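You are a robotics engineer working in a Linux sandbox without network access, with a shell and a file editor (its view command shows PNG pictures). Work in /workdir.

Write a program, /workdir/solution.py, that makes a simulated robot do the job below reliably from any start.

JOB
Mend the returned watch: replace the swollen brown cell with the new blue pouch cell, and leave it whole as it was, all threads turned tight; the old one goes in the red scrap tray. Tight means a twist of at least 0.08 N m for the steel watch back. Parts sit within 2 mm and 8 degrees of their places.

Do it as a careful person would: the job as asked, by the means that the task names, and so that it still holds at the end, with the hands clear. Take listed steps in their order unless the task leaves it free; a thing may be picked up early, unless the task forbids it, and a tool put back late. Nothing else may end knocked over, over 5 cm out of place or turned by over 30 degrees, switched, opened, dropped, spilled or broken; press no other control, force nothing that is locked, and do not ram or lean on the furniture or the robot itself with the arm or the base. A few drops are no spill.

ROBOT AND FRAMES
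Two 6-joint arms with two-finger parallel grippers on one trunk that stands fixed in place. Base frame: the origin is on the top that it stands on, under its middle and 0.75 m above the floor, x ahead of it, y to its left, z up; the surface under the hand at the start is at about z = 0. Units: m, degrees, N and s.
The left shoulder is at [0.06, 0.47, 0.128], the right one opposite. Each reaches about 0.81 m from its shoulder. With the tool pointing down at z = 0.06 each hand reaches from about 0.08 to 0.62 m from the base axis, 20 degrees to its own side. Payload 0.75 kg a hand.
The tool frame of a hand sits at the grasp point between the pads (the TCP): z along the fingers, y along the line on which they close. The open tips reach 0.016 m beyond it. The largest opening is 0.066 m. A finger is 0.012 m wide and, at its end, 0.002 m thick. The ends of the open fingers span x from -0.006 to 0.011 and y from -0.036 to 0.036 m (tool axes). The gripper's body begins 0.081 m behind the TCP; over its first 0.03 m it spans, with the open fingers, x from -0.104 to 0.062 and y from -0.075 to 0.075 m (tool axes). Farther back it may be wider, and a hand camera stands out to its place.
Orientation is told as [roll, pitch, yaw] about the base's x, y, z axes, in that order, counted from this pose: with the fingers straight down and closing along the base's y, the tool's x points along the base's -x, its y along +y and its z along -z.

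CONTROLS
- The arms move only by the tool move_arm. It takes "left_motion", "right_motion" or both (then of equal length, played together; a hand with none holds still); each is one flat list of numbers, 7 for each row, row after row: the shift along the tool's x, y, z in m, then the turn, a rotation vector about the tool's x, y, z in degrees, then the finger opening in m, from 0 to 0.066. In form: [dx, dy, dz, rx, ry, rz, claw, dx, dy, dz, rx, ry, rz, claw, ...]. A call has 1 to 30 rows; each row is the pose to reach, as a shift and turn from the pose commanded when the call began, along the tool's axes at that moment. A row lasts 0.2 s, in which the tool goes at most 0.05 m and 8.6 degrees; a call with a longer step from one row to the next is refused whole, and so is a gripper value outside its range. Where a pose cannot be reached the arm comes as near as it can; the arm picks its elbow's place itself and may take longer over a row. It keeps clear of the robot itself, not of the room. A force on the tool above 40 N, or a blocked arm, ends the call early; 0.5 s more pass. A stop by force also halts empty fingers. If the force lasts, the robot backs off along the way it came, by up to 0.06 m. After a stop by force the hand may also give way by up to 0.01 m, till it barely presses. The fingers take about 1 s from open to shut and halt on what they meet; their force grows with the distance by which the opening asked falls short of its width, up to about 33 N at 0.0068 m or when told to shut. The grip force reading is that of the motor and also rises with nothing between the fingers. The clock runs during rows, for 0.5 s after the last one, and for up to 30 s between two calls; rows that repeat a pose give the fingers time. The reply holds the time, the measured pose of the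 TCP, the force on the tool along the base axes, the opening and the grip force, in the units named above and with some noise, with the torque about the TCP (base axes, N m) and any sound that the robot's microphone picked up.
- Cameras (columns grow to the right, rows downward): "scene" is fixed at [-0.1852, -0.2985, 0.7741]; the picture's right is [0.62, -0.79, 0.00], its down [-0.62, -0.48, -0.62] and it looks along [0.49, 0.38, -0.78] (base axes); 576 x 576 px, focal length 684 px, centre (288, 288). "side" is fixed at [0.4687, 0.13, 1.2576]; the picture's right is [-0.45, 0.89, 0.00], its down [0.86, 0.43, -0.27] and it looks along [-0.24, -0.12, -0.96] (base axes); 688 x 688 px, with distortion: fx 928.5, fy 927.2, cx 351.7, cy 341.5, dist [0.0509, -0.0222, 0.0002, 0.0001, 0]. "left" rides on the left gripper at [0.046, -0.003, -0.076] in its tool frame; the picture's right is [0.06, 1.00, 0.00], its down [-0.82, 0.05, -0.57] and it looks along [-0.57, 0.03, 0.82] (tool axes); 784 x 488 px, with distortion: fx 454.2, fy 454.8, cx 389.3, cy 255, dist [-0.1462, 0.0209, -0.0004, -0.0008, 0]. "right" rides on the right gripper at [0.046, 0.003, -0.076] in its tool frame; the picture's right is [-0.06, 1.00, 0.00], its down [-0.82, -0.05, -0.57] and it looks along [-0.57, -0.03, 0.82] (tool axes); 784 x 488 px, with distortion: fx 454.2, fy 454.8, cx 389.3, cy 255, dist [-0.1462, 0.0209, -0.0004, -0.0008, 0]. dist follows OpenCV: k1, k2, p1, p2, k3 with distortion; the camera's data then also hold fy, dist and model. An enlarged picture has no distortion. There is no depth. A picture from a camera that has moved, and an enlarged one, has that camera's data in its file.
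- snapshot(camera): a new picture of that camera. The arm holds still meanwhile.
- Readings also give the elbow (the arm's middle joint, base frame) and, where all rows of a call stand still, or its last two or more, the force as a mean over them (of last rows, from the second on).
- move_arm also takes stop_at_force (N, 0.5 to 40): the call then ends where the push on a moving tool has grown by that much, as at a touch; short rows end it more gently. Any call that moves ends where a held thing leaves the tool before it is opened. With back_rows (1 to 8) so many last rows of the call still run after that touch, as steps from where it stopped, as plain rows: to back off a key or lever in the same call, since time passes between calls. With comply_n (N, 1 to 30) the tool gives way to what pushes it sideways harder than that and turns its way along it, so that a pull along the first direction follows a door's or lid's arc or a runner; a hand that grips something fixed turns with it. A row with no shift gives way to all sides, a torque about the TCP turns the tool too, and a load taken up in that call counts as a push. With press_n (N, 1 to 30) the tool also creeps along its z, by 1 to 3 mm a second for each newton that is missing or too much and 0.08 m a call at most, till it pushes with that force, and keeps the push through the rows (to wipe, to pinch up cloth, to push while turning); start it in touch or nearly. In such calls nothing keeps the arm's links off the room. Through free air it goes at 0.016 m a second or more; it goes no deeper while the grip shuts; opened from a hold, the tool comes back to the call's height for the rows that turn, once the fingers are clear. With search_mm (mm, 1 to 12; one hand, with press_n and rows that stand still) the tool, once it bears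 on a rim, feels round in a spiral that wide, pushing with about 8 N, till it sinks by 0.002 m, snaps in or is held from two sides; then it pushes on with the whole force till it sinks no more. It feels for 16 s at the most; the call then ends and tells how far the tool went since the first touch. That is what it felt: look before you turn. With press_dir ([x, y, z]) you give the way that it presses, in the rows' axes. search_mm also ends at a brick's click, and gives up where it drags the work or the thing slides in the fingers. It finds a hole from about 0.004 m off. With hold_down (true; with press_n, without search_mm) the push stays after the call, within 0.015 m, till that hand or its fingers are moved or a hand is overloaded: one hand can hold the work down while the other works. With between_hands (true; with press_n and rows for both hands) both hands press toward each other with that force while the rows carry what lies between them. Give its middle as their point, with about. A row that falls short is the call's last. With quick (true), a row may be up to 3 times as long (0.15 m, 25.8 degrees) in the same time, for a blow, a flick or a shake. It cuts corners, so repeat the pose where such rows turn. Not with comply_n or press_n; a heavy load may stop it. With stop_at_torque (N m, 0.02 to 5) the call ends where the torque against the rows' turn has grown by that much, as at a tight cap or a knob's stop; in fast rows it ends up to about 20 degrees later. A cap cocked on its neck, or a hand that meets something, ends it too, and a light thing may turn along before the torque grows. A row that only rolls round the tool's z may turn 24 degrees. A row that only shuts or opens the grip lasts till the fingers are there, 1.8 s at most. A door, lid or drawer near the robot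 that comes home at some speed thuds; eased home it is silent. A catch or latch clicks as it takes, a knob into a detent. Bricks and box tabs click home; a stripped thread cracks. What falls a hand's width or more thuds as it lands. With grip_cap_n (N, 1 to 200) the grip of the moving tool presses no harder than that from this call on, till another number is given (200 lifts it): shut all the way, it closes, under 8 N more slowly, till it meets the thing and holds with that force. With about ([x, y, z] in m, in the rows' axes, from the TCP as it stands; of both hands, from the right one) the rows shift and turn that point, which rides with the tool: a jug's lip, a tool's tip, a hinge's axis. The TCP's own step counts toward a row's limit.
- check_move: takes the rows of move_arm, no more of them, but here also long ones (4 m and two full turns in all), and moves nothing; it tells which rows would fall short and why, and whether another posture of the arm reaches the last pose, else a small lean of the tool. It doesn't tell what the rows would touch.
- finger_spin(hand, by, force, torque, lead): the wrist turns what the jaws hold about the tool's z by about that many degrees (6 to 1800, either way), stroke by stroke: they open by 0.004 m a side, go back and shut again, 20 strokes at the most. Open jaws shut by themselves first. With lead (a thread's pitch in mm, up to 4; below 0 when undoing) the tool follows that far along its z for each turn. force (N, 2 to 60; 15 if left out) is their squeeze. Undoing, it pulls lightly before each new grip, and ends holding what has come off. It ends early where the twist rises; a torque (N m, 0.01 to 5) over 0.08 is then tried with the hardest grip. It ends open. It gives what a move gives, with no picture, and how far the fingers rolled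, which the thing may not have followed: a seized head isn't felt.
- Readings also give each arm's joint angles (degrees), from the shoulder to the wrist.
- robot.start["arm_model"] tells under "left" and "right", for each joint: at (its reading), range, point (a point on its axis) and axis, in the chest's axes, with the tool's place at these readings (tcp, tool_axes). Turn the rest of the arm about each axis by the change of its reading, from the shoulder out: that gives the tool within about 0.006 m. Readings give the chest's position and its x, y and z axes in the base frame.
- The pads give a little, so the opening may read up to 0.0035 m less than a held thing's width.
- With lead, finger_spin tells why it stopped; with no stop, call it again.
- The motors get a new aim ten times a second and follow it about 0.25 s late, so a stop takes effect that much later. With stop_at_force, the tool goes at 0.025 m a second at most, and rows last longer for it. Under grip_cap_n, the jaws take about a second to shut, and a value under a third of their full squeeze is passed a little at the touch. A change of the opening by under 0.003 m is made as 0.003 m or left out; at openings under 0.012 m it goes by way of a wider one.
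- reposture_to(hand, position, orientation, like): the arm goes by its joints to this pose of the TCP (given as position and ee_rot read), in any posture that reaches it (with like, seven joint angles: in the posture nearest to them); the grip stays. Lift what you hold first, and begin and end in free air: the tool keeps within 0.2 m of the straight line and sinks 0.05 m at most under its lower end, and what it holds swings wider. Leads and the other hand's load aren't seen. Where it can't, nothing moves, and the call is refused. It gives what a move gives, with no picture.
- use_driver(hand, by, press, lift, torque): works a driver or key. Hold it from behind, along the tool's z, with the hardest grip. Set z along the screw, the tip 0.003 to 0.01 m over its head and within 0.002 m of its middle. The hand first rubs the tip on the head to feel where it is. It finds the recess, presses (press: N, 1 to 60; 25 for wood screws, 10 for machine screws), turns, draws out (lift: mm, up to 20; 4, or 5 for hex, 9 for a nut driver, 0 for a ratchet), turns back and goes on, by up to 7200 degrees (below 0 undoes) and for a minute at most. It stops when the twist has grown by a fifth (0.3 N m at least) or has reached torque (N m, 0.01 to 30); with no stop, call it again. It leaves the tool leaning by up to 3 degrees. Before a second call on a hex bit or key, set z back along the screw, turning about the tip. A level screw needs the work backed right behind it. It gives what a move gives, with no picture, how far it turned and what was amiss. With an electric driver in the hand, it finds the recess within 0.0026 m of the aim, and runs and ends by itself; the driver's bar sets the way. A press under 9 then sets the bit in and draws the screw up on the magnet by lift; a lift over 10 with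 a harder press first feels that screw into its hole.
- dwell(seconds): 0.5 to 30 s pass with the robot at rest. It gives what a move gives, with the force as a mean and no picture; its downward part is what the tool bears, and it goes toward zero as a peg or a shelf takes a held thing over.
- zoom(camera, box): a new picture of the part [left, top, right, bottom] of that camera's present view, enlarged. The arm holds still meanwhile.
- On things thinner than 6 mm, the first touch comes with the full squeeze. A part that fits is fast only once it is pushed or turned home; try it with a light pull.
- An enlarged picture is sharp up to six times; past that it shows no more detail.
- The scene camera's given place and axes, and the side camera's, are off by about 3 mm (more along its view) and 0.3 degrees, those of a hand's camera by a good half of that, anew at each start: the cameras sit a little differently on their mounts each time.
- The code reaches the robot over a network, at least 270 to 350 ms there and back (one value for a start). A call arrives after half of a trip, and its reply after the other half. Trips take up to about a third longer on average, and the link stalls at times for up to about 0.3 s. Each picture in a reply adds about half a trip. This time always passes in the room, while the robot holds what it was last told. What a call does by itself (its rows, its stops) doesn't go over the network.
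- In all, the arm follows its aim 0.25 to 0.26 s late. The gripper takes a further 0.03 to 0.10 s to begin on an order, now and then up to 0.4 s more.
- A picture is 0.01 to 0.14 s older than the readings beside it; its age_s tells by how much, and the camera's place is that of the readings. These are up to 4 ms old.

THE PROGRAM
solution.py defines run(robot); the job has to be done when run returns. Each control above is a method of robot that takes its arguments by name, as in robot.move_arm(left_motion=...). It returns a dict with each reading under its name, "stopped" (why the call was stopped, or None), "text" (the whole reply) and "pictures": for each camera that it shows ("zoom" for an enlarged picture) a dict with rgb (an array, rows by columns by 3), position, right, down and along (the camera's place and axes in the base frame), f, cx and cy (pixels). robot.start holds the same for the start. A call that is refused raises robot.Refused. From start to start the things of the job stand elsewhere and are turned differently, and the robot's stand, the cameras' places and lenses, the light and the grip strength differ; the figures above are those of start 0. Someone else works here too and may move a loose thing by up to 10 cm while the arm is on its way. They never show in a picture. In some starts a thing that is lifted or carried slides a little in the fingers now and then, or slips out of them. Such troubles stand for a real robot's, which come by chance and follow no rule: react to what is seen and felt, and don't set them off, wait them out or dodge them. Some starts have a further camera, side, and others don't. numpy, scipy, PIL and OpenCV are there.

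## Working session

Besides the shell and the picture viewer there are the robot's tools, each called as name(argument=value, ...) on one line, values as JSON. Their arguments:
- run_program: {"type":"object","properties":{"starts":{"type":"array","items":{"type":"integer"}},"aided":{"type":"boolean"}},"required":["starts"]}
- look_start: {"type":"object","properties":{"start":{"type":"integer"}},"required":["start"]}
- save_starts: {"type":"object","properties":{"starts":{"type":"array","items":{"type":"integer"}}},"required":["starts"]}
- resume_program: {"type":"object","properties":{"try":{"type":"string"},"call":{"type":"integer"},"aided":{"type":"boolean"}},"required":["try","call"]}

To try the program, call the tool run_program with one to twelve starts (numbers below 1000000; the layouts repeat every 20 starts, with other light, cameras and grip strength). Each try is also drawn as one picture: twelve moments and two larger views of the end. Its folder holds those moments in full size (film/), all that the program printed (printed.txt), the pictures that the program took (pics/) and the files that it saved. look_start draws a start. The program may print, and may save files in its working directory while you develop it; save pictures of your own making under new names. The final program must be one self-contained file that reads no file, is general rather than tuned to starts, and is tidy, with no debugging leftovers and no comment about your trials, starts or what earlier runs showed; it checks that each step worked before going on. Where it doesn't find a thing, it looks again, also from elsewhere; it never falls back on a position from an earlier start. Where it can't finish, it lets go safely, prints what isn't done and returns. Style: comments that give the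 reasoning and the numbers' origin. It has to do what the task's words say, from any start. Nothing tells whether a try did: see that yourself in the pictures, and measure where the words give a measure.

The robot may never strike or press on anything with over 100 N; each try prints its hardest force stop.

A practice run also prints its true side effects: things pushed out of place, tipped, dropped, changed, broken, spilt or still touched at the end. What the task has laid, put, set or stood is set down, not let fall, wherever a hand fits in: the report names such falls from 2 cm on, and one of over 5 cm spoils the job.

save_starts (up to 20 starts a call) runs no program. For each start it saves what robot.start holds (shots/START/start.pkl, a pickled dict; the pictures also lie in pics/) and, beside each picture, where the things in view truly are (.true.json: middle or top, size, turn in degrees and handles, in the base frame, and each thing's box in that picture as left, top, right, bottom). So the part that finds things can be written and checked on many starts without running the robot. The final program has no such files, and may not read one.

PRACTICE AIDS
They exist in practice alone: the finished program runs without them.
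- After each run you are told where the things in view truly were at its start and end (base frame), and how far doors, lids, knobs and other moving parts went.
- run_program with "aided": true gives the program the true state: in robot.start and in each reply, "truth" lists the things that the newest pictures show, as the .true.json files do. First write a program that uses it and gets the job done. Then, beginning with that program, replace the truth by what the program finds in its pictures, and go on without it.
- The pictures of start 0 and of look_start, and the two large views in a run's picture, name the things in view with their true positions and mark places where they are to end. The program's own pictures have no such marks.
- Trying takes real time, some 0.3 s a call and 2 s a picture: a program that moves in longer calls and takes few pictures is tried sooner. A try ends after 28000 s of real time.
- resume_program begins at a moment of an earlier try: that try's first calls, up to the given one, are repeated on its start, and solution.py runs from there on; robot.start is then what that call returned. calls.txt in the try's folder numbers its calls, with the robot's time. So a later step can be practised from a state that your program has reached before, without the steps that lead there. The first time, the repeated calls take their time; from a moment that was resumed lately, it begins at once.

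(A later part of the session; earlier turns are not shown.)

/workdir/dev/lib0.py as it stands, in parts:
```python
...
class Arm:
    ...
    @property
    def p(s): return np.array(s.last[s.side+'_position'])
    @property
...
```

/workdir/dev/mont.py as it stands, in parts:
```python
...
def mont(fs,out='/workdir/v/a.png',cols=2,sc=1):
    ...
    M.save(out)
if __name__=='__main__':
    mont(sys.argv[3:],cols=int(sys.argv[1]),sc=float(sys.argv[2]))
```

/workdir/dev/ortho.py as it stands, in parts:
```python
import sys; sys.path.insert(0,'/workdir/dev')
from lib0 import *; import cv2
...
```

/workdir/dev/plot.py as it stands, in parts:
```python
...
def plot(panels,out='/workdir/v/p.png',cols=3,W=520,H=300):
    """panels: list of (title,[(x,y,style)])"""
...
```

View /workdir/v/a.png

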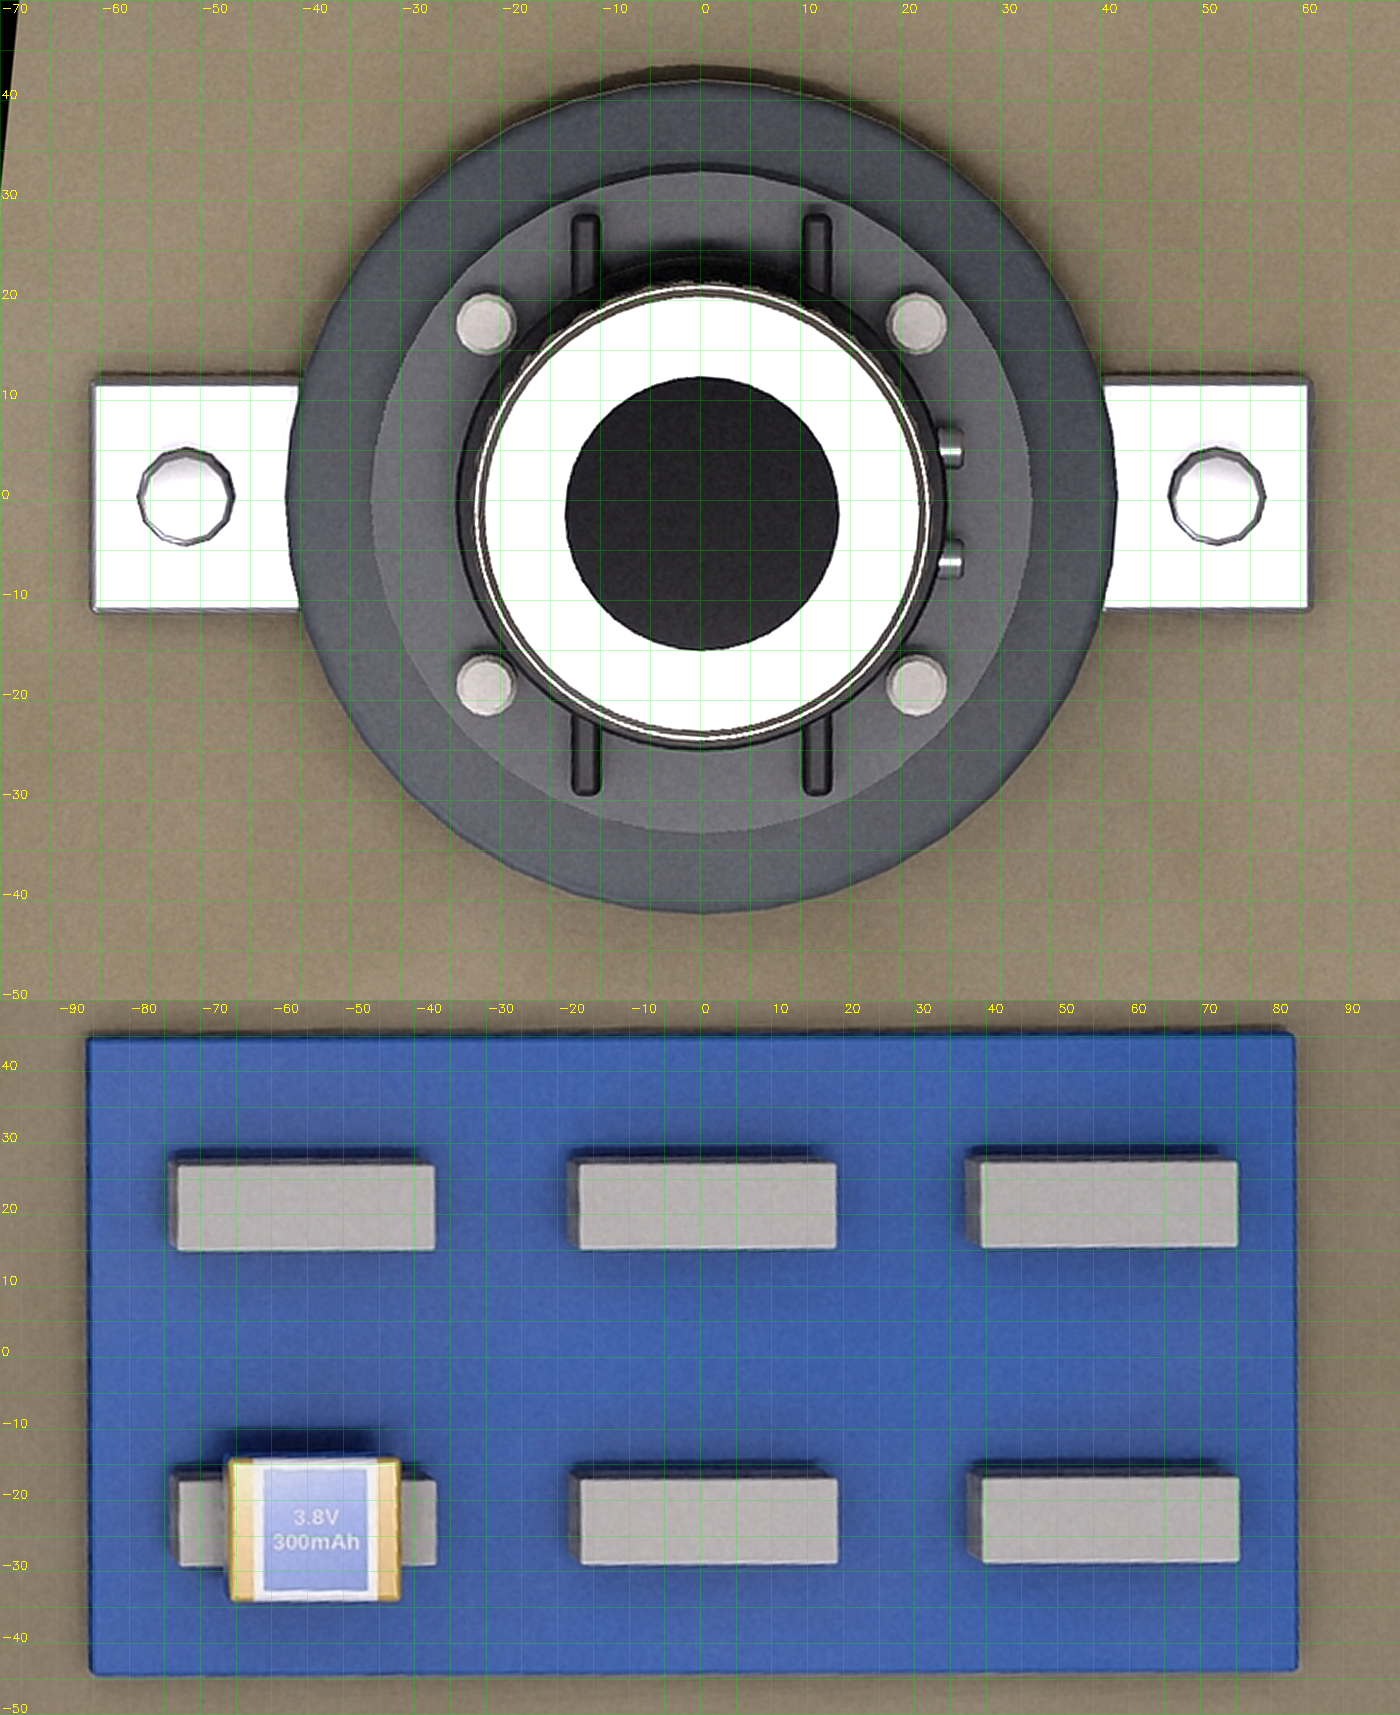

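```bash
cd /workdir; cat > dev/vis.py <<'EOF'
import cv2
import numpy as np
from scipy.ndimage import gaussian_filter1d
from scipy.spatial.transform import Rotation

def pose(xyz=(0, 0, 0), turn=(0, 0, 0)):
    T = np.eye(4)
    T[:3, :3] = Rotation.from_rotvec(turn, degrees=True).as_matrix()
    T[:3, 3] = xyz
    return T
def flat(x=0.0, y=0.0, z=0.0, yaw=0.0):
    return pose((x, y, z), (0, 0, yaw))
def inv(T):
    return np.linalg.inv(T)
def apply(T, P):
    return np.asarray(P, float) @ T[:3, :3].T + T[:3, 3]
def turn_of(T):
    return Rotation.from_matrix(T[:3, :3]).as_rotvec(degrees=True)
def yaw_of(T):
    return np.degrees(np.arctan2(T[1, 0], T[0, 0]))
def tilt_of(T):
    return np.degrees(np.arccos(np.clip(T[2, 2], -1, 1)))

class View:
    def __init__(self, pic):
        self.rgb = pic['rgb']
        self.h, self.w = self.rgb.shape[:2]
        self.f = np.array([pic['f'], pic.get('fy', pic['f'])])
        self.c = np.array([pic['cx'], pic['cy']]) - 0.5
        self.dist = np.asarray(pic.get('dist', np.zeros(5)), float)
        self.T = np.eye(4)
        self.T[:3, :3] = Rotation.from_matrix(np.c_[pic['right'], pic['down'], pic['along']]).as_matrix()
        self.T[:3, 3] = 1e3 * np.asarray(pic['position'])
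        self.planes = {}
    def pixels(self, P):
        z = np.maximum(P[..., 2], 5.0)
        x, y = P[..., 0] / z, P[..., 1] / z
        k1, k2, p1, p2 = self.dist[:4]
        r2 = np.minimum(x * x + y * y, 3.0)
        g = 1 + k1 * r2 + k2 * r2 * r2
        return np.stack([x * g + 2 * p1 * x * y + p2 * (r2 + 2 * x * x),
                         y * g + 2 * p2 * x * y + p1 * (r2 + 2 * y * y)], -1) * self.f + self.c
    def rays(self, uv):
        K = np.array([[self.f[0], 0, self.c[0]], [0, self.f[1], self.c[1]], [0, 0, 1]])
        xy = cv2.undistortPoints(np.asarray(uv, float).reshape(-1, 1, 2), K, self.dist).reshape(-1, 2)
        return np.c_[xy, np.ones(len(xy))]
    def plane(self, name):
        if name not in self.planes:
            im = cv2.GaussianBlur(self.rgb.astype(np.float32), (0, 0), 0.7)
            r, g, b = im[..., 0], im[..., 1], im[..., 2]
            s = r + g + b + 30
            self.planes[name] = {'light': lambda: s / 3, 'warm': lambda: 4 * (r - b) / s,
                                 'red': lambda: 4 * (r - g) / s, 'yellow': lambda: 4 * (g - b) / s}[name]()
        return self.planes[name]

def circle(r, x=0.0, y=0.0, n=None):
    n = n or int(np.clip(4 * r, 20, 120))
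    a = 2 * np.pi * (np.arange(n) + 0.5) / n
    N = np.c_[np.cos(a), np.sin(a)]
    return N * r + (x, y), N
def oblong(lx, ly, x=0.0, y=0.0, n=None):
    P, N = [], []
    for k, (along, across) in enumerate(((ly, lx), (lx, ly))):
        m = n[k] if n else int(np.clip(along / 1.2, 4, 40))
        for sign in (1, -1):
            t = np.linspace(-1, 1, m) * (along / 2 - min(0.7, along / 5))
            side = np.c_[np.full(m, sign * across / 2), t]
            P.append(side[:, ::-1] if k else side)
            N.append(np.tile((0, sign) if k else (sign, 0), (m, 1)))
    return np.vstack(P) + (x, y), np.vstack(N).astype(float)

ALWAYS, FAR, NEAR = 0, 1, -1
PLANES = ['light', 'warm', 'red', 'yellow']
class Model:
    def __init__(self):
        self.rows = np.zeros((0, 11))
        self.solids = []
        self.n = 0
    def edge(self, outline, z, plane, sign, side=ALWAYS):
        P, N = outline
        n = len(P)
        rest = np.tile([0, PLANES.index(plane), sign, side, len(self.solids), self.n], (n, 1))
        self.n += 1
        self.rows = np.vstack([self.rows, np.c_[P, np.full(n, z), N, rest]])
        return self
    def solid(self, outline, z0, z1):
        P = outline[0] + 0.3 * outline[1]
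        self.solids.append(np.vstack([np.c_[P, np.full(len(P), z)] for z in (z0, z1)]))
        return self
    def prism(self, outline, z0, z1, plane, sign, foot=True):
        self.solid(outline, z0, z1).edge(outline, z1, plane, sign, FAR)
        return self.edge(outline, z0, plane, sign, NEAR) if foot else self

def hull_mask(view, clouds, grow=0, labels=False):
    mask = np.zeros((view.h, view.w), np.uint8)
    for k, P in enumerate(clouds):
        hull = cv2.convexHull(np.clip(view.pixels(P), -2e4, 2e4).round().astype(np.int32))
        cv2.fillConvexPoly(mask, hull, k + 1 if labels else 1)
    return cv2.dilate(mask, np.ones((2 * grow + 1,) * 2, np.uint8)) if grow else mask

def seen_edges(view, model, X, hidden):
    """X: object in camera"""
    rows = model.rows
    P, N = rows[:, :3], rows[:, 3:6]
    facing = ((inv(X)[:3, 3] - P) * N).sum(1)
    keep = rows[:, 8] * facing <= 0
    Pc = apply(X, P)
    uv = view.pixels(Pc)
    keep &= (uv > 4).all(1) & (uv < (view.w - 5, view.h - 5)).all(1) & (Pc[:, 2] > 20)
    col, row = np.clip(uv.round().astype(int), 0, (view.w - 1, view.h - 1)).T
    cover = hull_mask(view, [apply(X, s) for s in model.solids], 2, True)
    keep &= cover[row, col] <= rows[:, 9]
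    if hidden is not None:
        keep &= hidden[row, col] == 0
    rows, uv = rows[keep], uv[keep]
    P, N = rows[:, :3], rows[:, 3:6]
    t = view.pixels(apply(X, P + 0.1 * np.c_[-N[:, 1], N[:, 0], N[:, 2]])) - uv
    n = np.c_[t[:, 1], -t[:, 0]] / (np.linalg.norm(t, axis=1, keepdims=True) + 1e-9)
    n *= np.sign(((view.pixels(apply(X, P + 0.1 * N)) - uv) * n).sum(1, keepdims=True))
    return rows, uv, n, np.flatnonzero(keep)

def find_edges(view, rows, uv, n, reach):
    s = np.arange(-reach - 3, reach + 3.01, 0.5)
    t = np.c_[-n[:, 1], n[:, 0]]
    slope = np.zeros((len(rows), len(s)))
    for k in np.unique(rows[:, 6]).astype(int):
        m = rows[:, 6] == k
        profile = 0
        for side in (-1.5, 0, 1.5):
            xy = ((uv[m] + side * t[m])[:, None] + s[:, None] * n[m][:, None]).astype(np.float32)
            profile = profile + cv2.remap(view.plane(PLANES[k]), xy[..., 0], xy[..., 1], cv2.INTER_LINEAR, borderMode=cv2.BORDER_REPLICATE) / 3
        g = -2 * gaussian_filter1d(profile, 1.6, axis=1, order=1, mode='nearest')
        if k == 0:
            g /= gaussian_filter1d(profile, 12, axis=1, mode='nearest') + 10
        slope[m] = g
    slope = np.where(rows[:, 7:8] == 0, np.abs(slope), slope * rows[:, 7:8])
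    peak = np.zeros_like(slope, bool)
    peak[:, 5:-5] = (slope[:, 5:-5] >= slope[:, 4:-6]) & (slope[:, 5:-5] > slope[:, 6:-4])
    score = np.where(peak, np.sqrt(np.maximum(slope, 0)) * np.exp(-0.5 * (s / reach) ** 2), 0)
    i = np.clip(score.argmax(1), 1, len(s) - 2)
    j = np.arange(len(rows))
    a, b, c = slope[j, i - 1], slope[j, i], slope[j, i + 1]
    shift = s[i] + 0.25 * np.clip((a - c) / np.minimum(a - 2 * b + c, -1e-9), -1, 1)
    return shift, np.where(score[j, i] > 0, b, 0)

class Fit:
    def __init__(self, X, share=0.0, count=0, spread=None):
        self.X, self.share, self.count, self.spread = X, share, count, spread

def refine(view, model, X0, sigma, hidden=None, reaches=(12, 8, 5, 3, 2.5), start=None):
    X = X0 if start is None else start
    sigma = np.asarray(sigma, float)
    for reach in reaches:
        rows, uv, n, idx = seen_edges(view, model, X, hidden)
        if len(rows) < 8:
            return Fit(X, spread=sigma)
        shift, strength = find_edges(view, rows, uv, n, reach)
        goal = uv + shift[:, None] * n
        trust = np.clip((strength - 0.015) / 0.04, 0, 1)
        P = rows[:, :3]
        for scale in (reach / 2, reach / 4, reach / 6 + 0.2):
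            now = view.pixels(apply(X, P))
            J = np.stack([((view.pixels(apply(X @ pose(d[:3], d[3:]), P)) - now) * n).sum(1) / 0.01 for d in 0.01 * np.eye(6)], 1)
            res = ((goal - now) * n).sum(1)
            w = trust / (1 + (res / scale) ** 2) ** 2 / 4
            D = inv(X0) @ X
            H = J.T @ (J * w[:, None]) + np.diag(sigma ** -2)
            step = np.linalg.solve(H, J.T @ (w * res) - np.r_[D[:3, 3], turn_of(D)] / sigma ** 2)
            X = X @ pose(step[:3], step[3:])
    res = ((goal - view.pixels(apply(X, P))) * n).sum(1)
    good = (np.abs(res) < 1.5) & (trust > 0.3)
    fit = Fit(X, good.mean(), good.sum(), np.sqrt(np.diag(np.linalg.inv(H))))
    fit.dbg = (rows, goal, n, good, res, trust, idx)
    return fit

def search(view, model, X, hidden, reach, turns=(0,), depths=(0,), coarse=4):
    """shift over the picture; returns best X"""
    grads = {}
    for k in np.unique(model.rows[:, 6]).astype(int):
        im = view.plane(PLANES[k])
        im = cv2.resize(np.log(im) if k == 0 else im, None, fx=1 / coarse, fy=1 / coarse, interpolation=cv2.INTER_AREA)
        im = cv2.GaussianBlur(im, (0, 0), 0.8)
        g = np.stack([cv2.Sobel(im, cv2.CV_32F, 1, 0), cv2.Sobel(im, cv2.CV_32F, 0, 1)], -1) / 8
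        g /= np.linalg.norm(g, axis=2, keepdims=True) + 0.04
        if hidden is not None:
            g[cv2.resize(hidden, g.shape[1::-1], interpolation=cv2.INTER_NEAREST) > 0] = 0
        r = int(reach / coarse) + 1
        grads[k] = np.pad(g, ((r, r + 1), (r, r + 1), (0, 0)))
    best = (-np.inf, X)
    for turn in turns:
        for depth in depths:
            Y = X @ flat(yaw=turn)
            Y[:3, 3] *= 1 + depth / np.linalg.norm(Y[:3, 3])
            rows, uv, n, _ = seen_edges(view, model, Y, None)
            if len(rows) < 8:
                continue
            total = np.zeros((2 * r + 1, 2 * r + 1), np.float32)
            for row, (u, v), d in zip(rows, (uv / coarse).astype(int), n.astype(np.float32)):
                e = grads[int(row[6])][v:v + 2 * r + 1, u:u + 2 * r + 1] @ d
                total += np.maximum(-row[7] * e, 0) ** 2 if row[7] else 0.7 * e * e
            v, u = np.unravel_index(total.argmax(), total.shape)
            score = total[v, u] / (len(rows) + 10)
            if score > best[0]:
                mid = uv.mean(0)
                a, b = view.rays([mid, mid + coarse * np.array([u - r, v - r])])
                Y[:3, 3] += (b - a) * apply(Y, rows[:, :3]).mean(0)[2]
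                best = (score, Y)
    return best[1]

def draw(view, fit, sc=1, im=None, gain=1.0):
    if im is None:
        im = cv2.resize(np.clip(view.rgb*gain,0,255).astype(np.uint8), None, fx=sc, fy=sc, interpolation=cv2.INTER_CUBIC)
    if hasattr(fit, 'dbg'):
        rows, goal, n, good = fit.dbg[:4]
        for u, g in zip(view.pixels(apply(fit.X, rows[:, :3])), good):
            cv2.circle(im, tuple((((u + 0.5) * sc - 0.5) * 16).astype(int)), 16, (0, 255, 0) if g else (255, 0, 255), -1, cv2.LINE_AA, 4)
    return im
EOF
cat > dev/t1.py <<'EOF'
import sys,pickle,glob,time; sys.path.insert(0,'/workdir/dev')
from vis import *; from mont import mont; from lib0 import ori
def holder(p):
    m=Model()
    for s in (1,-1):
        P,N=oblong(p['tabx']-36,p['taby']*2,s*(p['tabx']+36)/2,n=(18,20))
        m.prism((P,N),p['tab0'],p['tab1'],'warm',-1)
    for s in (1,-1): m.solid(circle(5,s*52),3,6)
    m.prism(circle(p['R'],n=120),p['b0'],p['b1'],'warm',-1)
    m.solid(circle(33),10,14)
    for sx in (1,-1):
        for sy in (1,-1): m.prism(circle(p['pr'],sx*p['px'],sy*p['py'],n=20),p['p0'],p['p1'],'light',1)
    m.solid(circle(23),19,32).edge(circle(p['dr'],n=54),p['dz'],'light',-1)
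    return m
P0=dict(tabx=61.5,taby=12,tab0=0,tab1=3,R=41.5,b0=0,b1=9,pr=3,px=21.45,py=18,p0=14,p1=20,dr=13.5,dz=33)
def toolT(r,side): 
    T=np.eye(4); T[:3,:3]=ori(r[side+'_ee_rot']); T[:3,3]=np.array(r[side+'_position'])*1e3; return T
def load(f):
    pic,r,tr=pickle.load(open(f,'rb')); return View(pic),r,tr
if __name__=='__main__':
    ims=[]
    for f in ['runs/007_start14/%s.pkl'%n for n in ('zw0','zw1','zw2','zw3','zw5')]+['runs/003_start10/z65.pkl']:
        v,r,tr=load(f); W=flat(*((270,-20) if '007' in f else (220,-20)),0,-90); m=holder(P0)
        t=time.time()
        X=search(v,m,inv(v.T)@W,None,150,(-4,0,4),(-10,0,10)); t1=time.time()
        fit=refine(v,m,X,[10]*3+[5]*3)
        D=W@inv(fit.X)@inv(v.T)
        print(f,round(fit.share,2),fit.count,fit.spread.round(2),turn_of(D).round(2),(apply(D,v.T[:3,3])-v.T[:3,3]).round(1),t1-t,time.time()-t1)
        ims.append(draw(v,fit,gain=1.4))
    mont(ims)
EOF
python3 dev/t1.py
```

```text
runs/007_start14/zw0.pkl 0.58 188 [0.11 0.18 0.4  0.21 0.24 0.15] [3.07 0.51 3.07] [-4.5 -1.3  2.4] 0.08490896224975586 0.01676630973815918
runs/007_start14/zw1.pkl 0.5 141 [0.08 0.16 0.18 0.31 0.18 0.24] [1.05 0.98 0.58] [-5.1  5.4  0.9] 0.05009269714355469 0.015758514404296875
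runs/007_start14/zw2.pkl 0.76 195 [0.13 0.08 0.24 0.17 0.19 0.16] [3.49 0.25 3.17] [-1.8  1.6 -1.6] 0.05324602127075195 0.015419721603393555
runs/007_start14/zw3.pkl 0.84 212 [0.09 0.05 0.19 0.16 0.18 0.11] [3.26 1.47 3.15] [-1.3  3.4 -3. ] 0.05326557159423828 0.016420364379882812
runs/007_start14/zw5.pkl 0.76 193 [0.16 0.06 0.21 0.16 0.19 0.13] [2.23 1.48 3.22] [-9.6  2.3  1.4] 0.04830741882324219 0.015504598617553711
runs/003_start10/z65.pkl 0.58 173 [0.06 0.09 0.15 0.14 0.15 0.16] [0.6  0.05 0.83] [-3.3 -1.   1. ] 0.05942726135253906 0.01704859733581543
```

View /workdir/v/a.png

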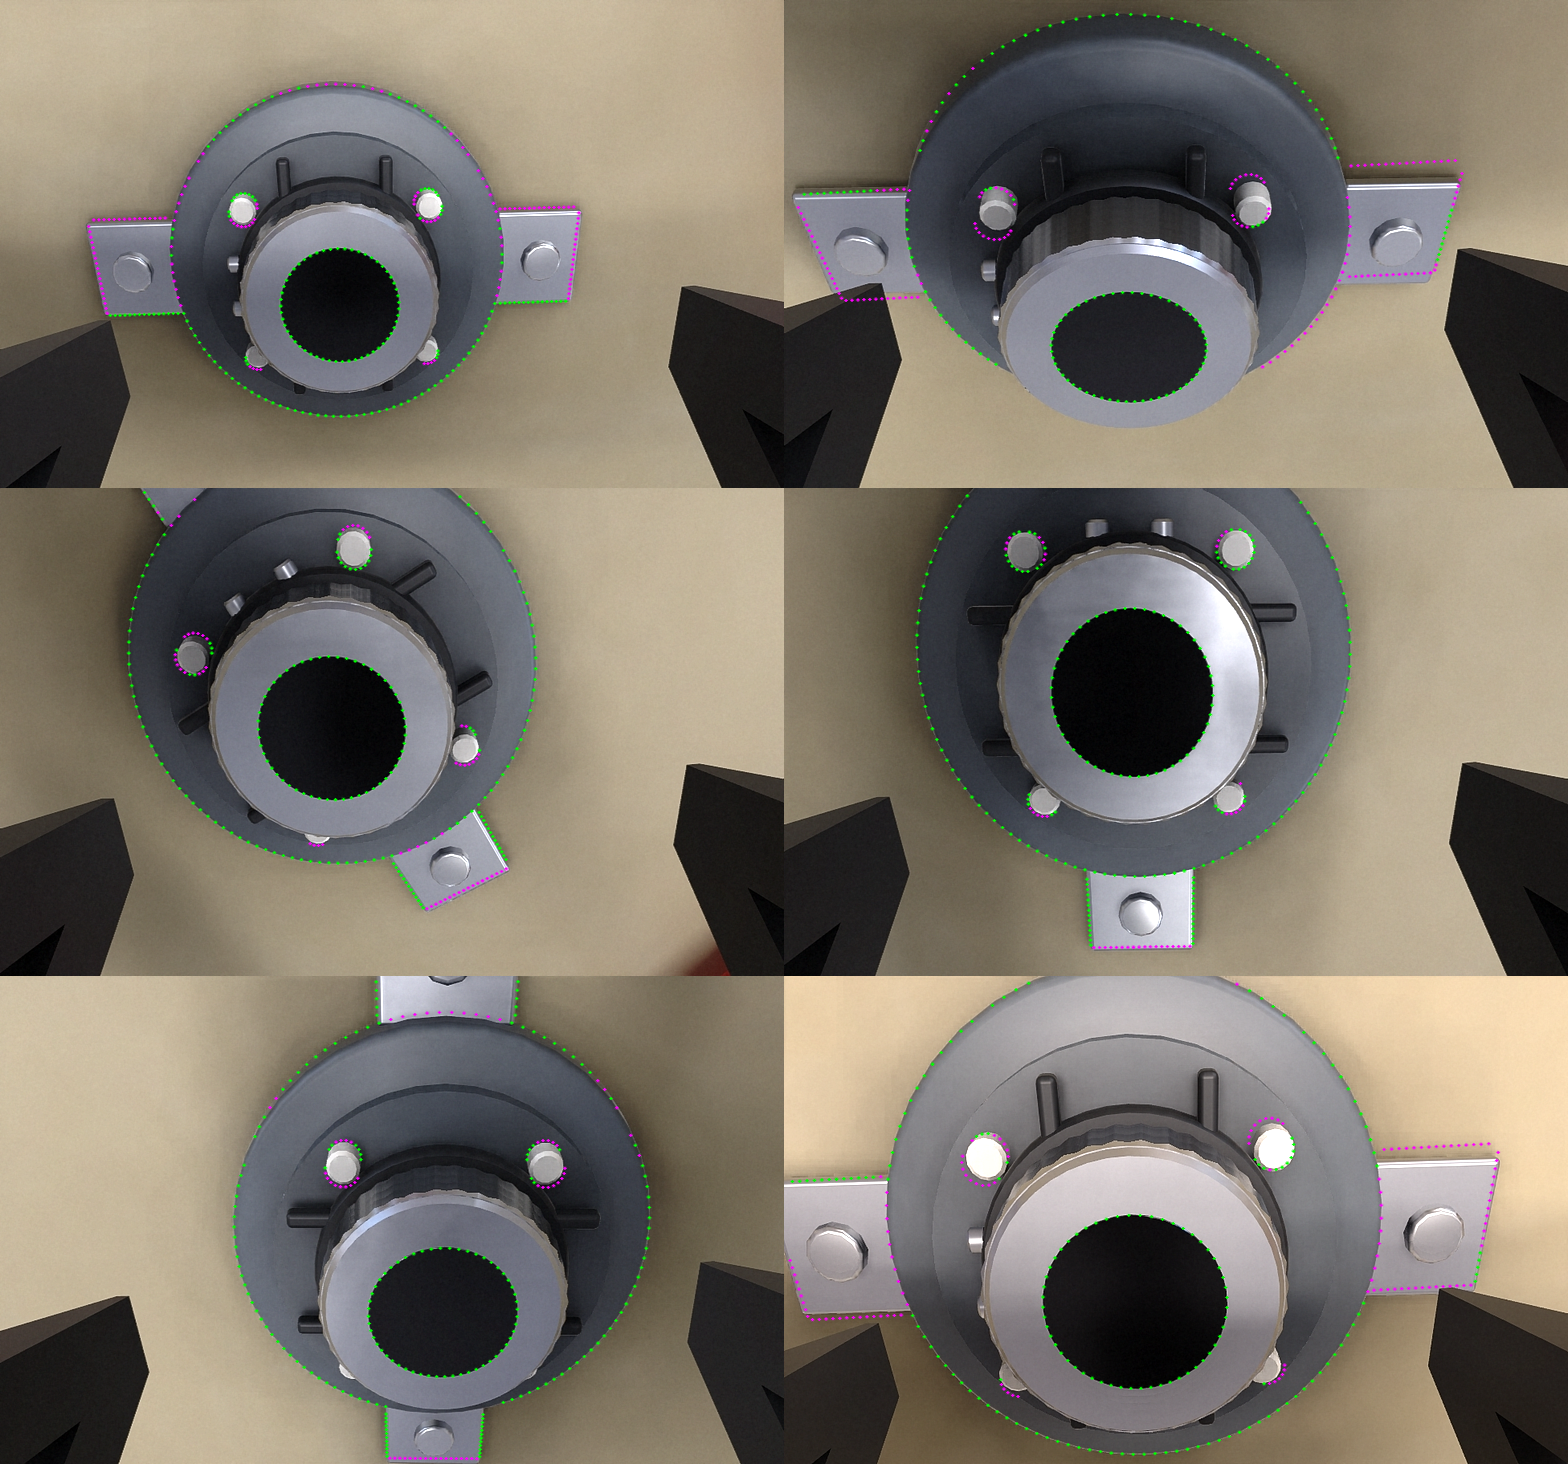

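```bash
cd /workdir; cat > dev/ba.py <<'EOF'
import sys,pickle,glob,time; sys.path.insert(0,'/workdir/dev')
from vis import *; from mont import mont; from lib0 import ori
def toolT(r,side): 
    T=np.eye(4); T[:3,:3]=ori(r[side+'_ee_rot']); T[:3,3]=np.array(r[side+'_position'])*1e3; return T
def load(f):
    pic,r,tr=pickle.load(open(f,'rb')); return View(pic),r,tr
def tpose(tr,name):
    t=[t for t in tr if name in t['name'] and 'centre' in t][0]
    return flat(t['centre'][0]*1e3,t['centre'][1]*1e3,0,t['yaw'])
def ba(build,p,free,items,iters=8,reach0=8,verbose=True):
    """items: list of dict(view,X,hidden,sigma,X0)"""
    p=dict(p)
    for it in range(iters):
        m=build(p); ms=[build({**p,k:p[k]+0.02}) for k in free]
        reach=max(3,reach0*0.75**it)
        A=np.eye(len(free))/3**2; b=np.zeros(len(free)); shares=[]
        for o in items:
            v=o['view']; fit=refine(v,m,o['X0'],o['sigma'],o.get('hidden'),(reach*1.3,reach),start=o['X']); o['X']=X=fit.X; o['fit']=fit
            shares.append(fit.share)
            if not hasattr(fit,'dbg'): continue
            rows,goal,n,good,res,trust,idx=fit.dbg; P=rows[:,:3]; now=v.pixels(apply(X,P))
            J=np.stack([((v.pixels(apply(X@pose(d[:3],d[3:]),P))-now)*n).sum(1)/0.01 for d in 0.01*np.eye(6)],1)
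            G=np.stack([((v.pixels(apply(X,mm.rows[idx,:3]))-now)*n).sum(1)/0.02 for mm in ms],1)
            w=trust/(1+(res/(reach/2.5))**2)**2/4
            H=J.T@(J*w[:,None])+np.diag(np.array(o['sigma'],float)**-2); B=J.T@(G*w[:,None])
            D=inv(o['X0'])@X; g=J.T@(w*res)-np.r_[D[:3,3],turn_of(D)]/np.array(o['sigma'],float)**2
            A+=G.T@(G*w[:,None])-B.T@np.linalg.solve(H,B); b+=G.T@(w*res)-B.T@np.linalg.solve(H,g)
        d=np.linalg.solve(A,b)
        for k,x in zip(free,d): p[k]+=x
    sd=np.sqrt(np.diag(np.linalg.inv(A)))
    if verbose: print('share %.2f min %.2f'%(np.mean(shares),np.min(shares)),', '.join('%s=%.2f(%.2f)'%(k,p[k],s) for k,s in zip(free,sd)))
    return p
EOF
cat > dev/t2.py <<'EOF'
from ba import *
def holder(p):
    m=Model()
    for s in (1,-1):
        o=oblong(p['tabx']-36,p['taby']*2,s*(p['tabx']+36)/2,n=(18,20))
        m.solid(o,0,3).edge(o,p['tab1'],'warm',-1,FAR).edge(o,p['tab0'],'warm',-1,NEAR)
    for s in (1,-1): m.solid(circle(5,s*52),3,6)
    m.solid(circle(41.5),0,9).edge(circle(p['R'],n=120),p['b1'],'warm',-1,FAR).edge(circle(p['R'],n=120),p['b0'],'warm',-1,NEAR)
    m.solid(circle(33),10,14).edge(circle(p['sr'],n=100),p['sz'],'light',0)
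    for sx in (1,-1):
        for sy in (1,-1): m.prism(circle(p['pr'],sx*p['px'],sy*p['py'],n=20),p['p0'],p['p1'],'light',1)
    m.solid(circle(23),19,32).edge(circle(p['dr'],n=54),p['dz'],'light',-1)
    return m
P0=dict(tabx=61.5,taby=12,tab0=2,tab1=3,R=41.5,b0=0,b1=9,pr=3,px=21.45,py=18,p0=14,p1=19,dr=13.5,dz=32.6,sr=33,sz=14)
items=[]
fs=glob.glob('../runs/007_start14/zw?.pkl')+['../runs/007_start14/w_side.pkl','../runs/007_start14/w_scene.pkl']+glob.glob('../runs/005_start*/p_*1.pkl')
for f in fs:
    v,r,tr=load(f); W=tpose(tr,'case'); X0=inv(v.T)@W
    X=search(v,holder(P0),X0,None,120,(-4,0,4),(-10,0,10))
    items.append(dict(view=v,X=X,X0=X0,sigma=[5,5,4,.3,.3,.3] if 'w_s' in f else [15]*3+[5]*3))
print(len(items))
p=ba(holder,P0,[k for k in P0 if k not in('dz','px')],items,12,12)
for o in items[6:8]: D=inv(o['X0'])@o['X']; print(D[:3,3],turn_of(D),o['view'].T[:3,3])
mont([draw(o['view'],o['fit'],gain=1.4) for o in items[:4]+items[9:11]])
EOF
cd dev; python3 t2.py
```

```text
14
share 0.84 min 0.79 tabx=61.79(0.10), taby=11.90(0.04), tab0=2.26(0.17), tab1=2.54(0.19), R=41.73(0.07), b0=0.35(0.22), b1=7.22(0.19), pr=2.83(0.03), py=18.00(0.04), p0=14.14(0.17), p1=18.42(0.14), dr=13.39(0.03), sr=32.90(0.05), sz=14.24(0.13)
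[ 0.10013445 -0.03180673  4.29153667] [ 0.02093864 -0.01348901  0.0474686 ] [327.5 -17.3 964.6]
[ 1.81695153  2.91335482 -1.33568878] [ 0.06871818 -0.18648531  0.23840057] [-291.5 -301.5  764. ]
```

View /workdir/v/a.png

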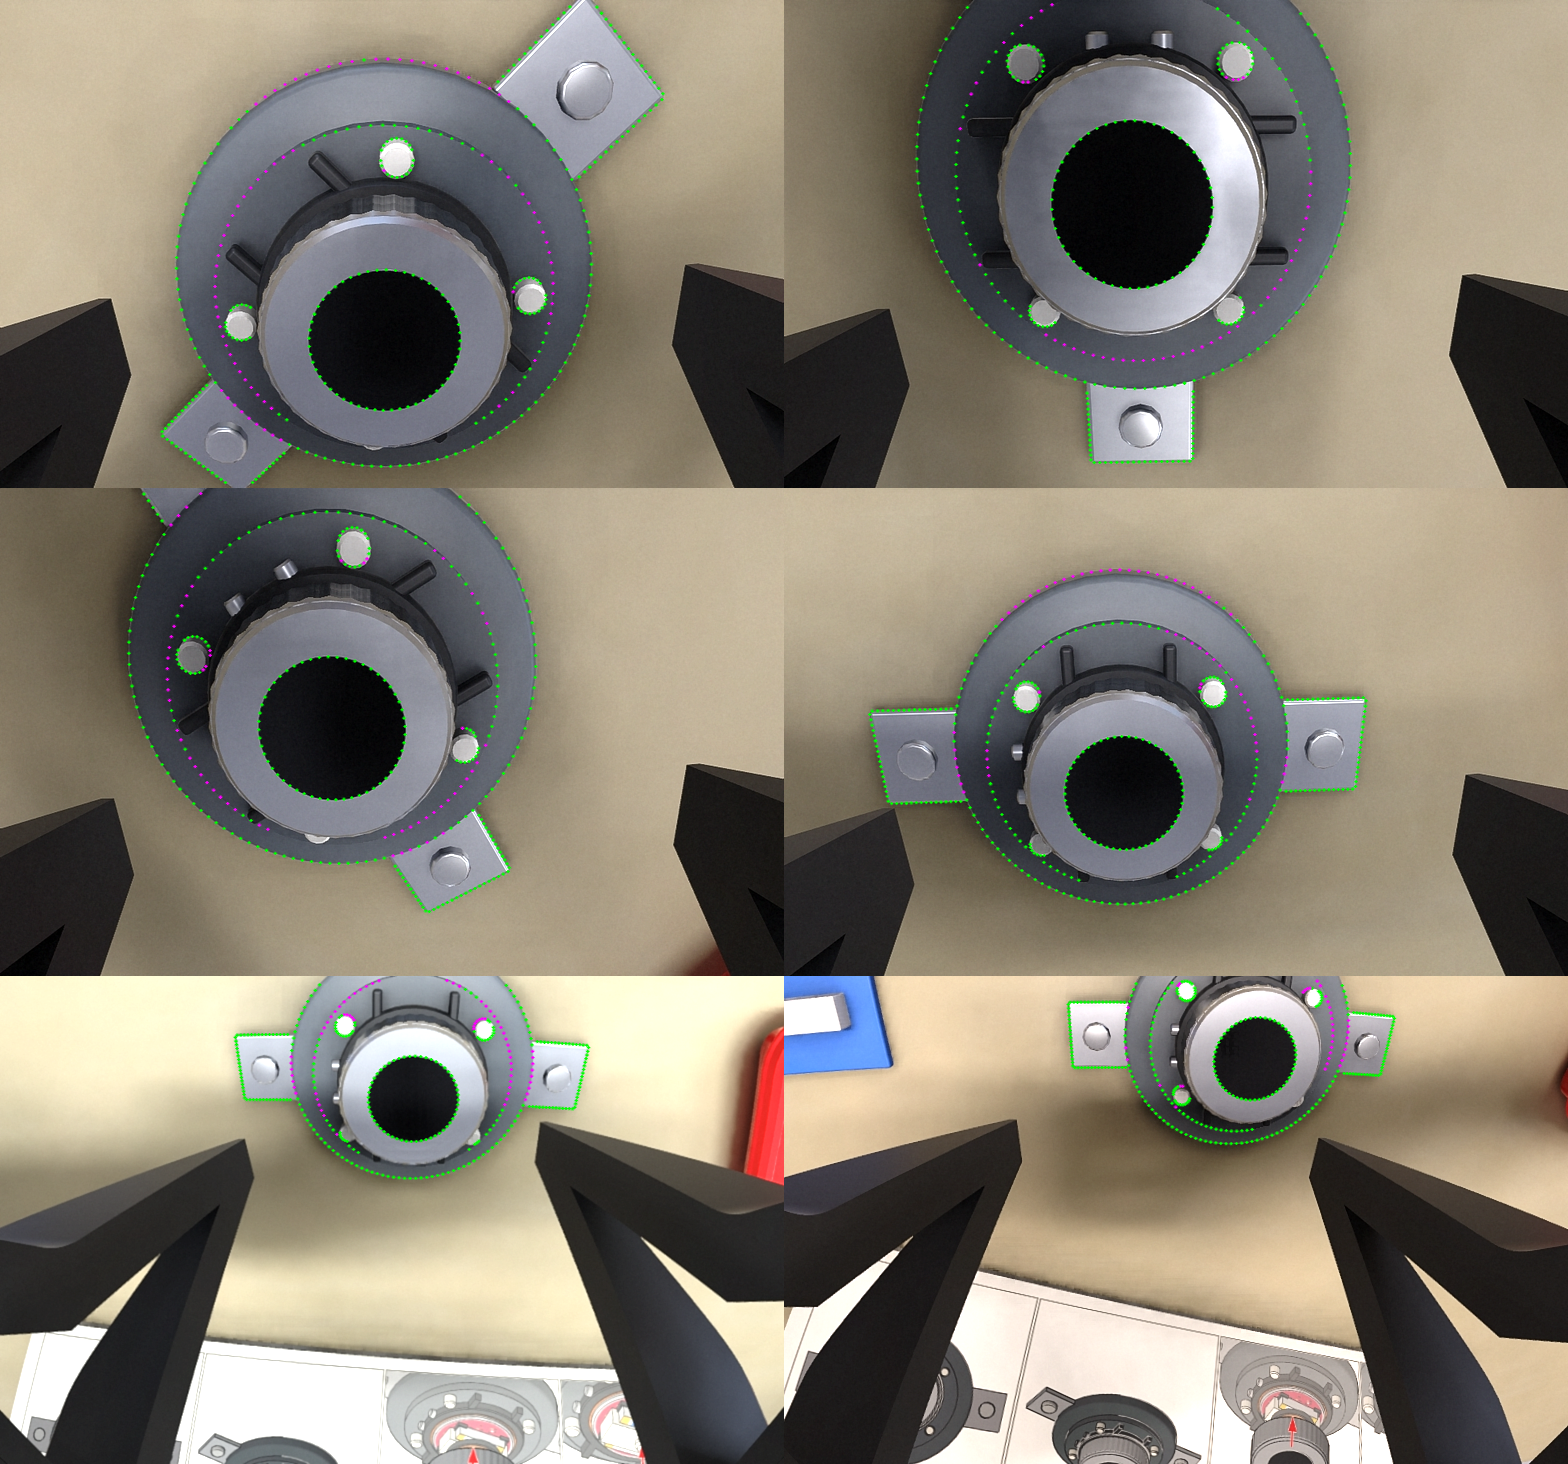

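```bash
cd /workdir/dev; cat > models.py <<'EOF'
from vis import *
HP=dict(tabx=61.95,taby=11.93,tab0=2.2,tab1=2.5,R=41.85,b0=0.3,b1=7.15,pr=2.84,px=21.5,py=18.05,p0=14.1,p1=18.4,dr=13.43,dz=32.6,sr=33,sz=14.2)
def holder(p=HP,back=True):
    m=Model()
    for s in (1,-1):
        o=oblong(p['tabx']-36,p['taby']*2,s*(p['tabx']+36)/2,n=(18,20))
        m.solid(o,0,3).edge(o,p['tab1'],'warm',-1,FAR).edge(o,p['tab0'],'warm',-1,NEAR)
    m.solid(circle(41.5),0,9).edge(circle(p['R'],n=120),p['b1'],'warm',-1,FAR).edge(circle(p['R'],n=120),p['b0'],'warm',-1,NEAR)
    m.solid(circle(33),10,14).edge(circle(p['sr'],n=100),p['sz'],'light',0)
    for sx in (1,-1):
        for sy in (1,-1): m.prism(circle(p['pr'],sx*p['px'],sy*p['py'],n=20),p['p0'],p['p1'],'light',1)
    if back: m.solid(circle(23),19,32).edge(circle(p['dr'],n=54),p['dz'],'light',-1)
    return m
EOF
cat > t3.py <<'EOF'
from ba import *; from models import *; from kin import *; from plot import plot
np.set_printoptions(precision=2,suppress=True,linewidth=150)
P=[]
for st in (10,7,0):
    am,log=pickle.load(open(f'../runs/005_start{st}/log.pkl','rb'))
    s0=pickle.load(open(f'../shots/{st}/start.pkl','rb'))
    for side in ('right','left'):
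        K=Kin(am[side]); M=inv(toolT(s0,side))@View(s0['pictures'][side]).T
        if st==10: print(side,'mount',M)
        out=[];E=[];dp=[]
        for f in sorted(glob.glob(f'../runs/005_start{st}/p_{side}_*.pkl'),key=lambda f:int(f.split('_')[-1][:-4])):
            v,r,tr=load(f); W=tpose(tr,'case'); X0=inv(v.T)@W; m=holder()
            fit=refine(v,m,search(v,m,X0,None,100,(-4,0,4),(-10,0,10)),[15]*3+[5]*3)
            if fit.share<0.7: continue
            Tt=W@inv(fit.X)@inv(M); Tr=v.T@inv(M); q=np.radians(r[side+'_joint angles'])[IDX]
            a=K.ik(Tt[:3,3]/1e3,Tt[:3,:3],q); b=K.ik(Tr[:3,3]/1e3,Tr[:3,:3],q)
            i=int(f.split('_')[-1][:-4]); c=K.ik(log[i][2],log[i][3],q)
            out.append(np.degrees(a-b)); E.append(np.degrees(c-b)); dp.append(np.r_[Tt[:3,3]-Tr[:3,3],turn_of(Tt@inv(Tr))])
        out,E,dp=map(np.array,(out,E,dp))
        print(st,side,len(out),'dq',out.mean(0),out.std(0),'\n     dp',dp.mean(0),dp.std(0))
        if side=='right': P+=[(f'{st} j{j} true-read vs cmd-read',[(E[:,j],out[:,j])]) for j in range(6)]
plot(P,H=200)
# fingers
for side in ('right','left'):
    for w in (66,35):
        v,r,tr=load(f'../runs/007_start14/fz_{side}_{w}.pkl'); print(r[side+'_grip_width'])
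mont([f'../runs/007_start14/{n}.pkl' for n in ('fz_right_66','fz_right_20','f_right_35','f_right_20')])
EOF
python3 t3.py
```

```text
right mount [[ -0.06  -0.82  -0.57  46.1 ]
 [  1.    -0.05  -0.04   3.18]
 [  0.    -0.58   0.82 -76.88]
 [  0.     0.     0.     1.  ]]
10 right 18 dq [ 0.03 -0.39  0.47  0.91 -0.45 -2.24] [0.05 0.04 0.07 0.09 0.06 0.05] 
     dp [-3.29  0.62  0.76  0.61  0.73  2.04] [0.13 0.12 0.18 0.08 0.13 0.04]
left mount [[  0.06  -0.82  -0.57  46.75]
 [  1.     0.05   0.03  -3.69]
 [  0.    -0.58   0.82 -75.64]
 [  0.     0.     0.     1.  ]]
10 left 8 dq [ 1.57  0.72 -0.5  -3.8  -1.62 -0.87] [0.03 0.08 0.14 0.06 0.09 0.06] 
     dp [ 0.94 -7.67 -3.36 -0.19 -3.99 -2.87] [0.34 0.5  0.63 0.09 0.06 0.27]
7 right 18 dq [ 1.72  0.56 -0.66 -3.01 -0.6  -0.57] [0.03 0.03 0.04 0.06 0.04 0.05] 
     dp [-1.66  6.08 -0.31  0.3  -2.83  3.45] [0.26 0.25 0.25 0.09 0.09 0.08]
7 left 8 dq [ 0.82  0.25 -0.35 -2.41  0.48  0.2 ] [0.04 0.06 0.14 0.07 0.09 0.07] 
     dp [ 0.47  0.5  -0.12  0.61 -2.36 -0.62] [0.31 0.34 0.36 0.12 0.06 0.26]
0 right 18 dq [-0.69 -0.71  1.13  1.67 -0.36  3.09] [0.04 0.06 0.09 0.07 0.07 0.06] 
     dp [-1.99 -3.19  0.16  0.83  1.37 -4.2 ] [0.22 0.13 0.25 0.08 0.08 0.07]
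0 left 8 dq [ 1.19  0.06 -0.06 -2.57 -1.73 -1.07] [0.03 0.2  0.38 0.08 0.2  0.06] 
     dp [ 0.17 -7.11  0.45 -0.37 -3.07 -2.21] [0.36 0.64 0.9  0.06 0.1  0.4 ]
0.0661
0.035
0.0661
0.035
```

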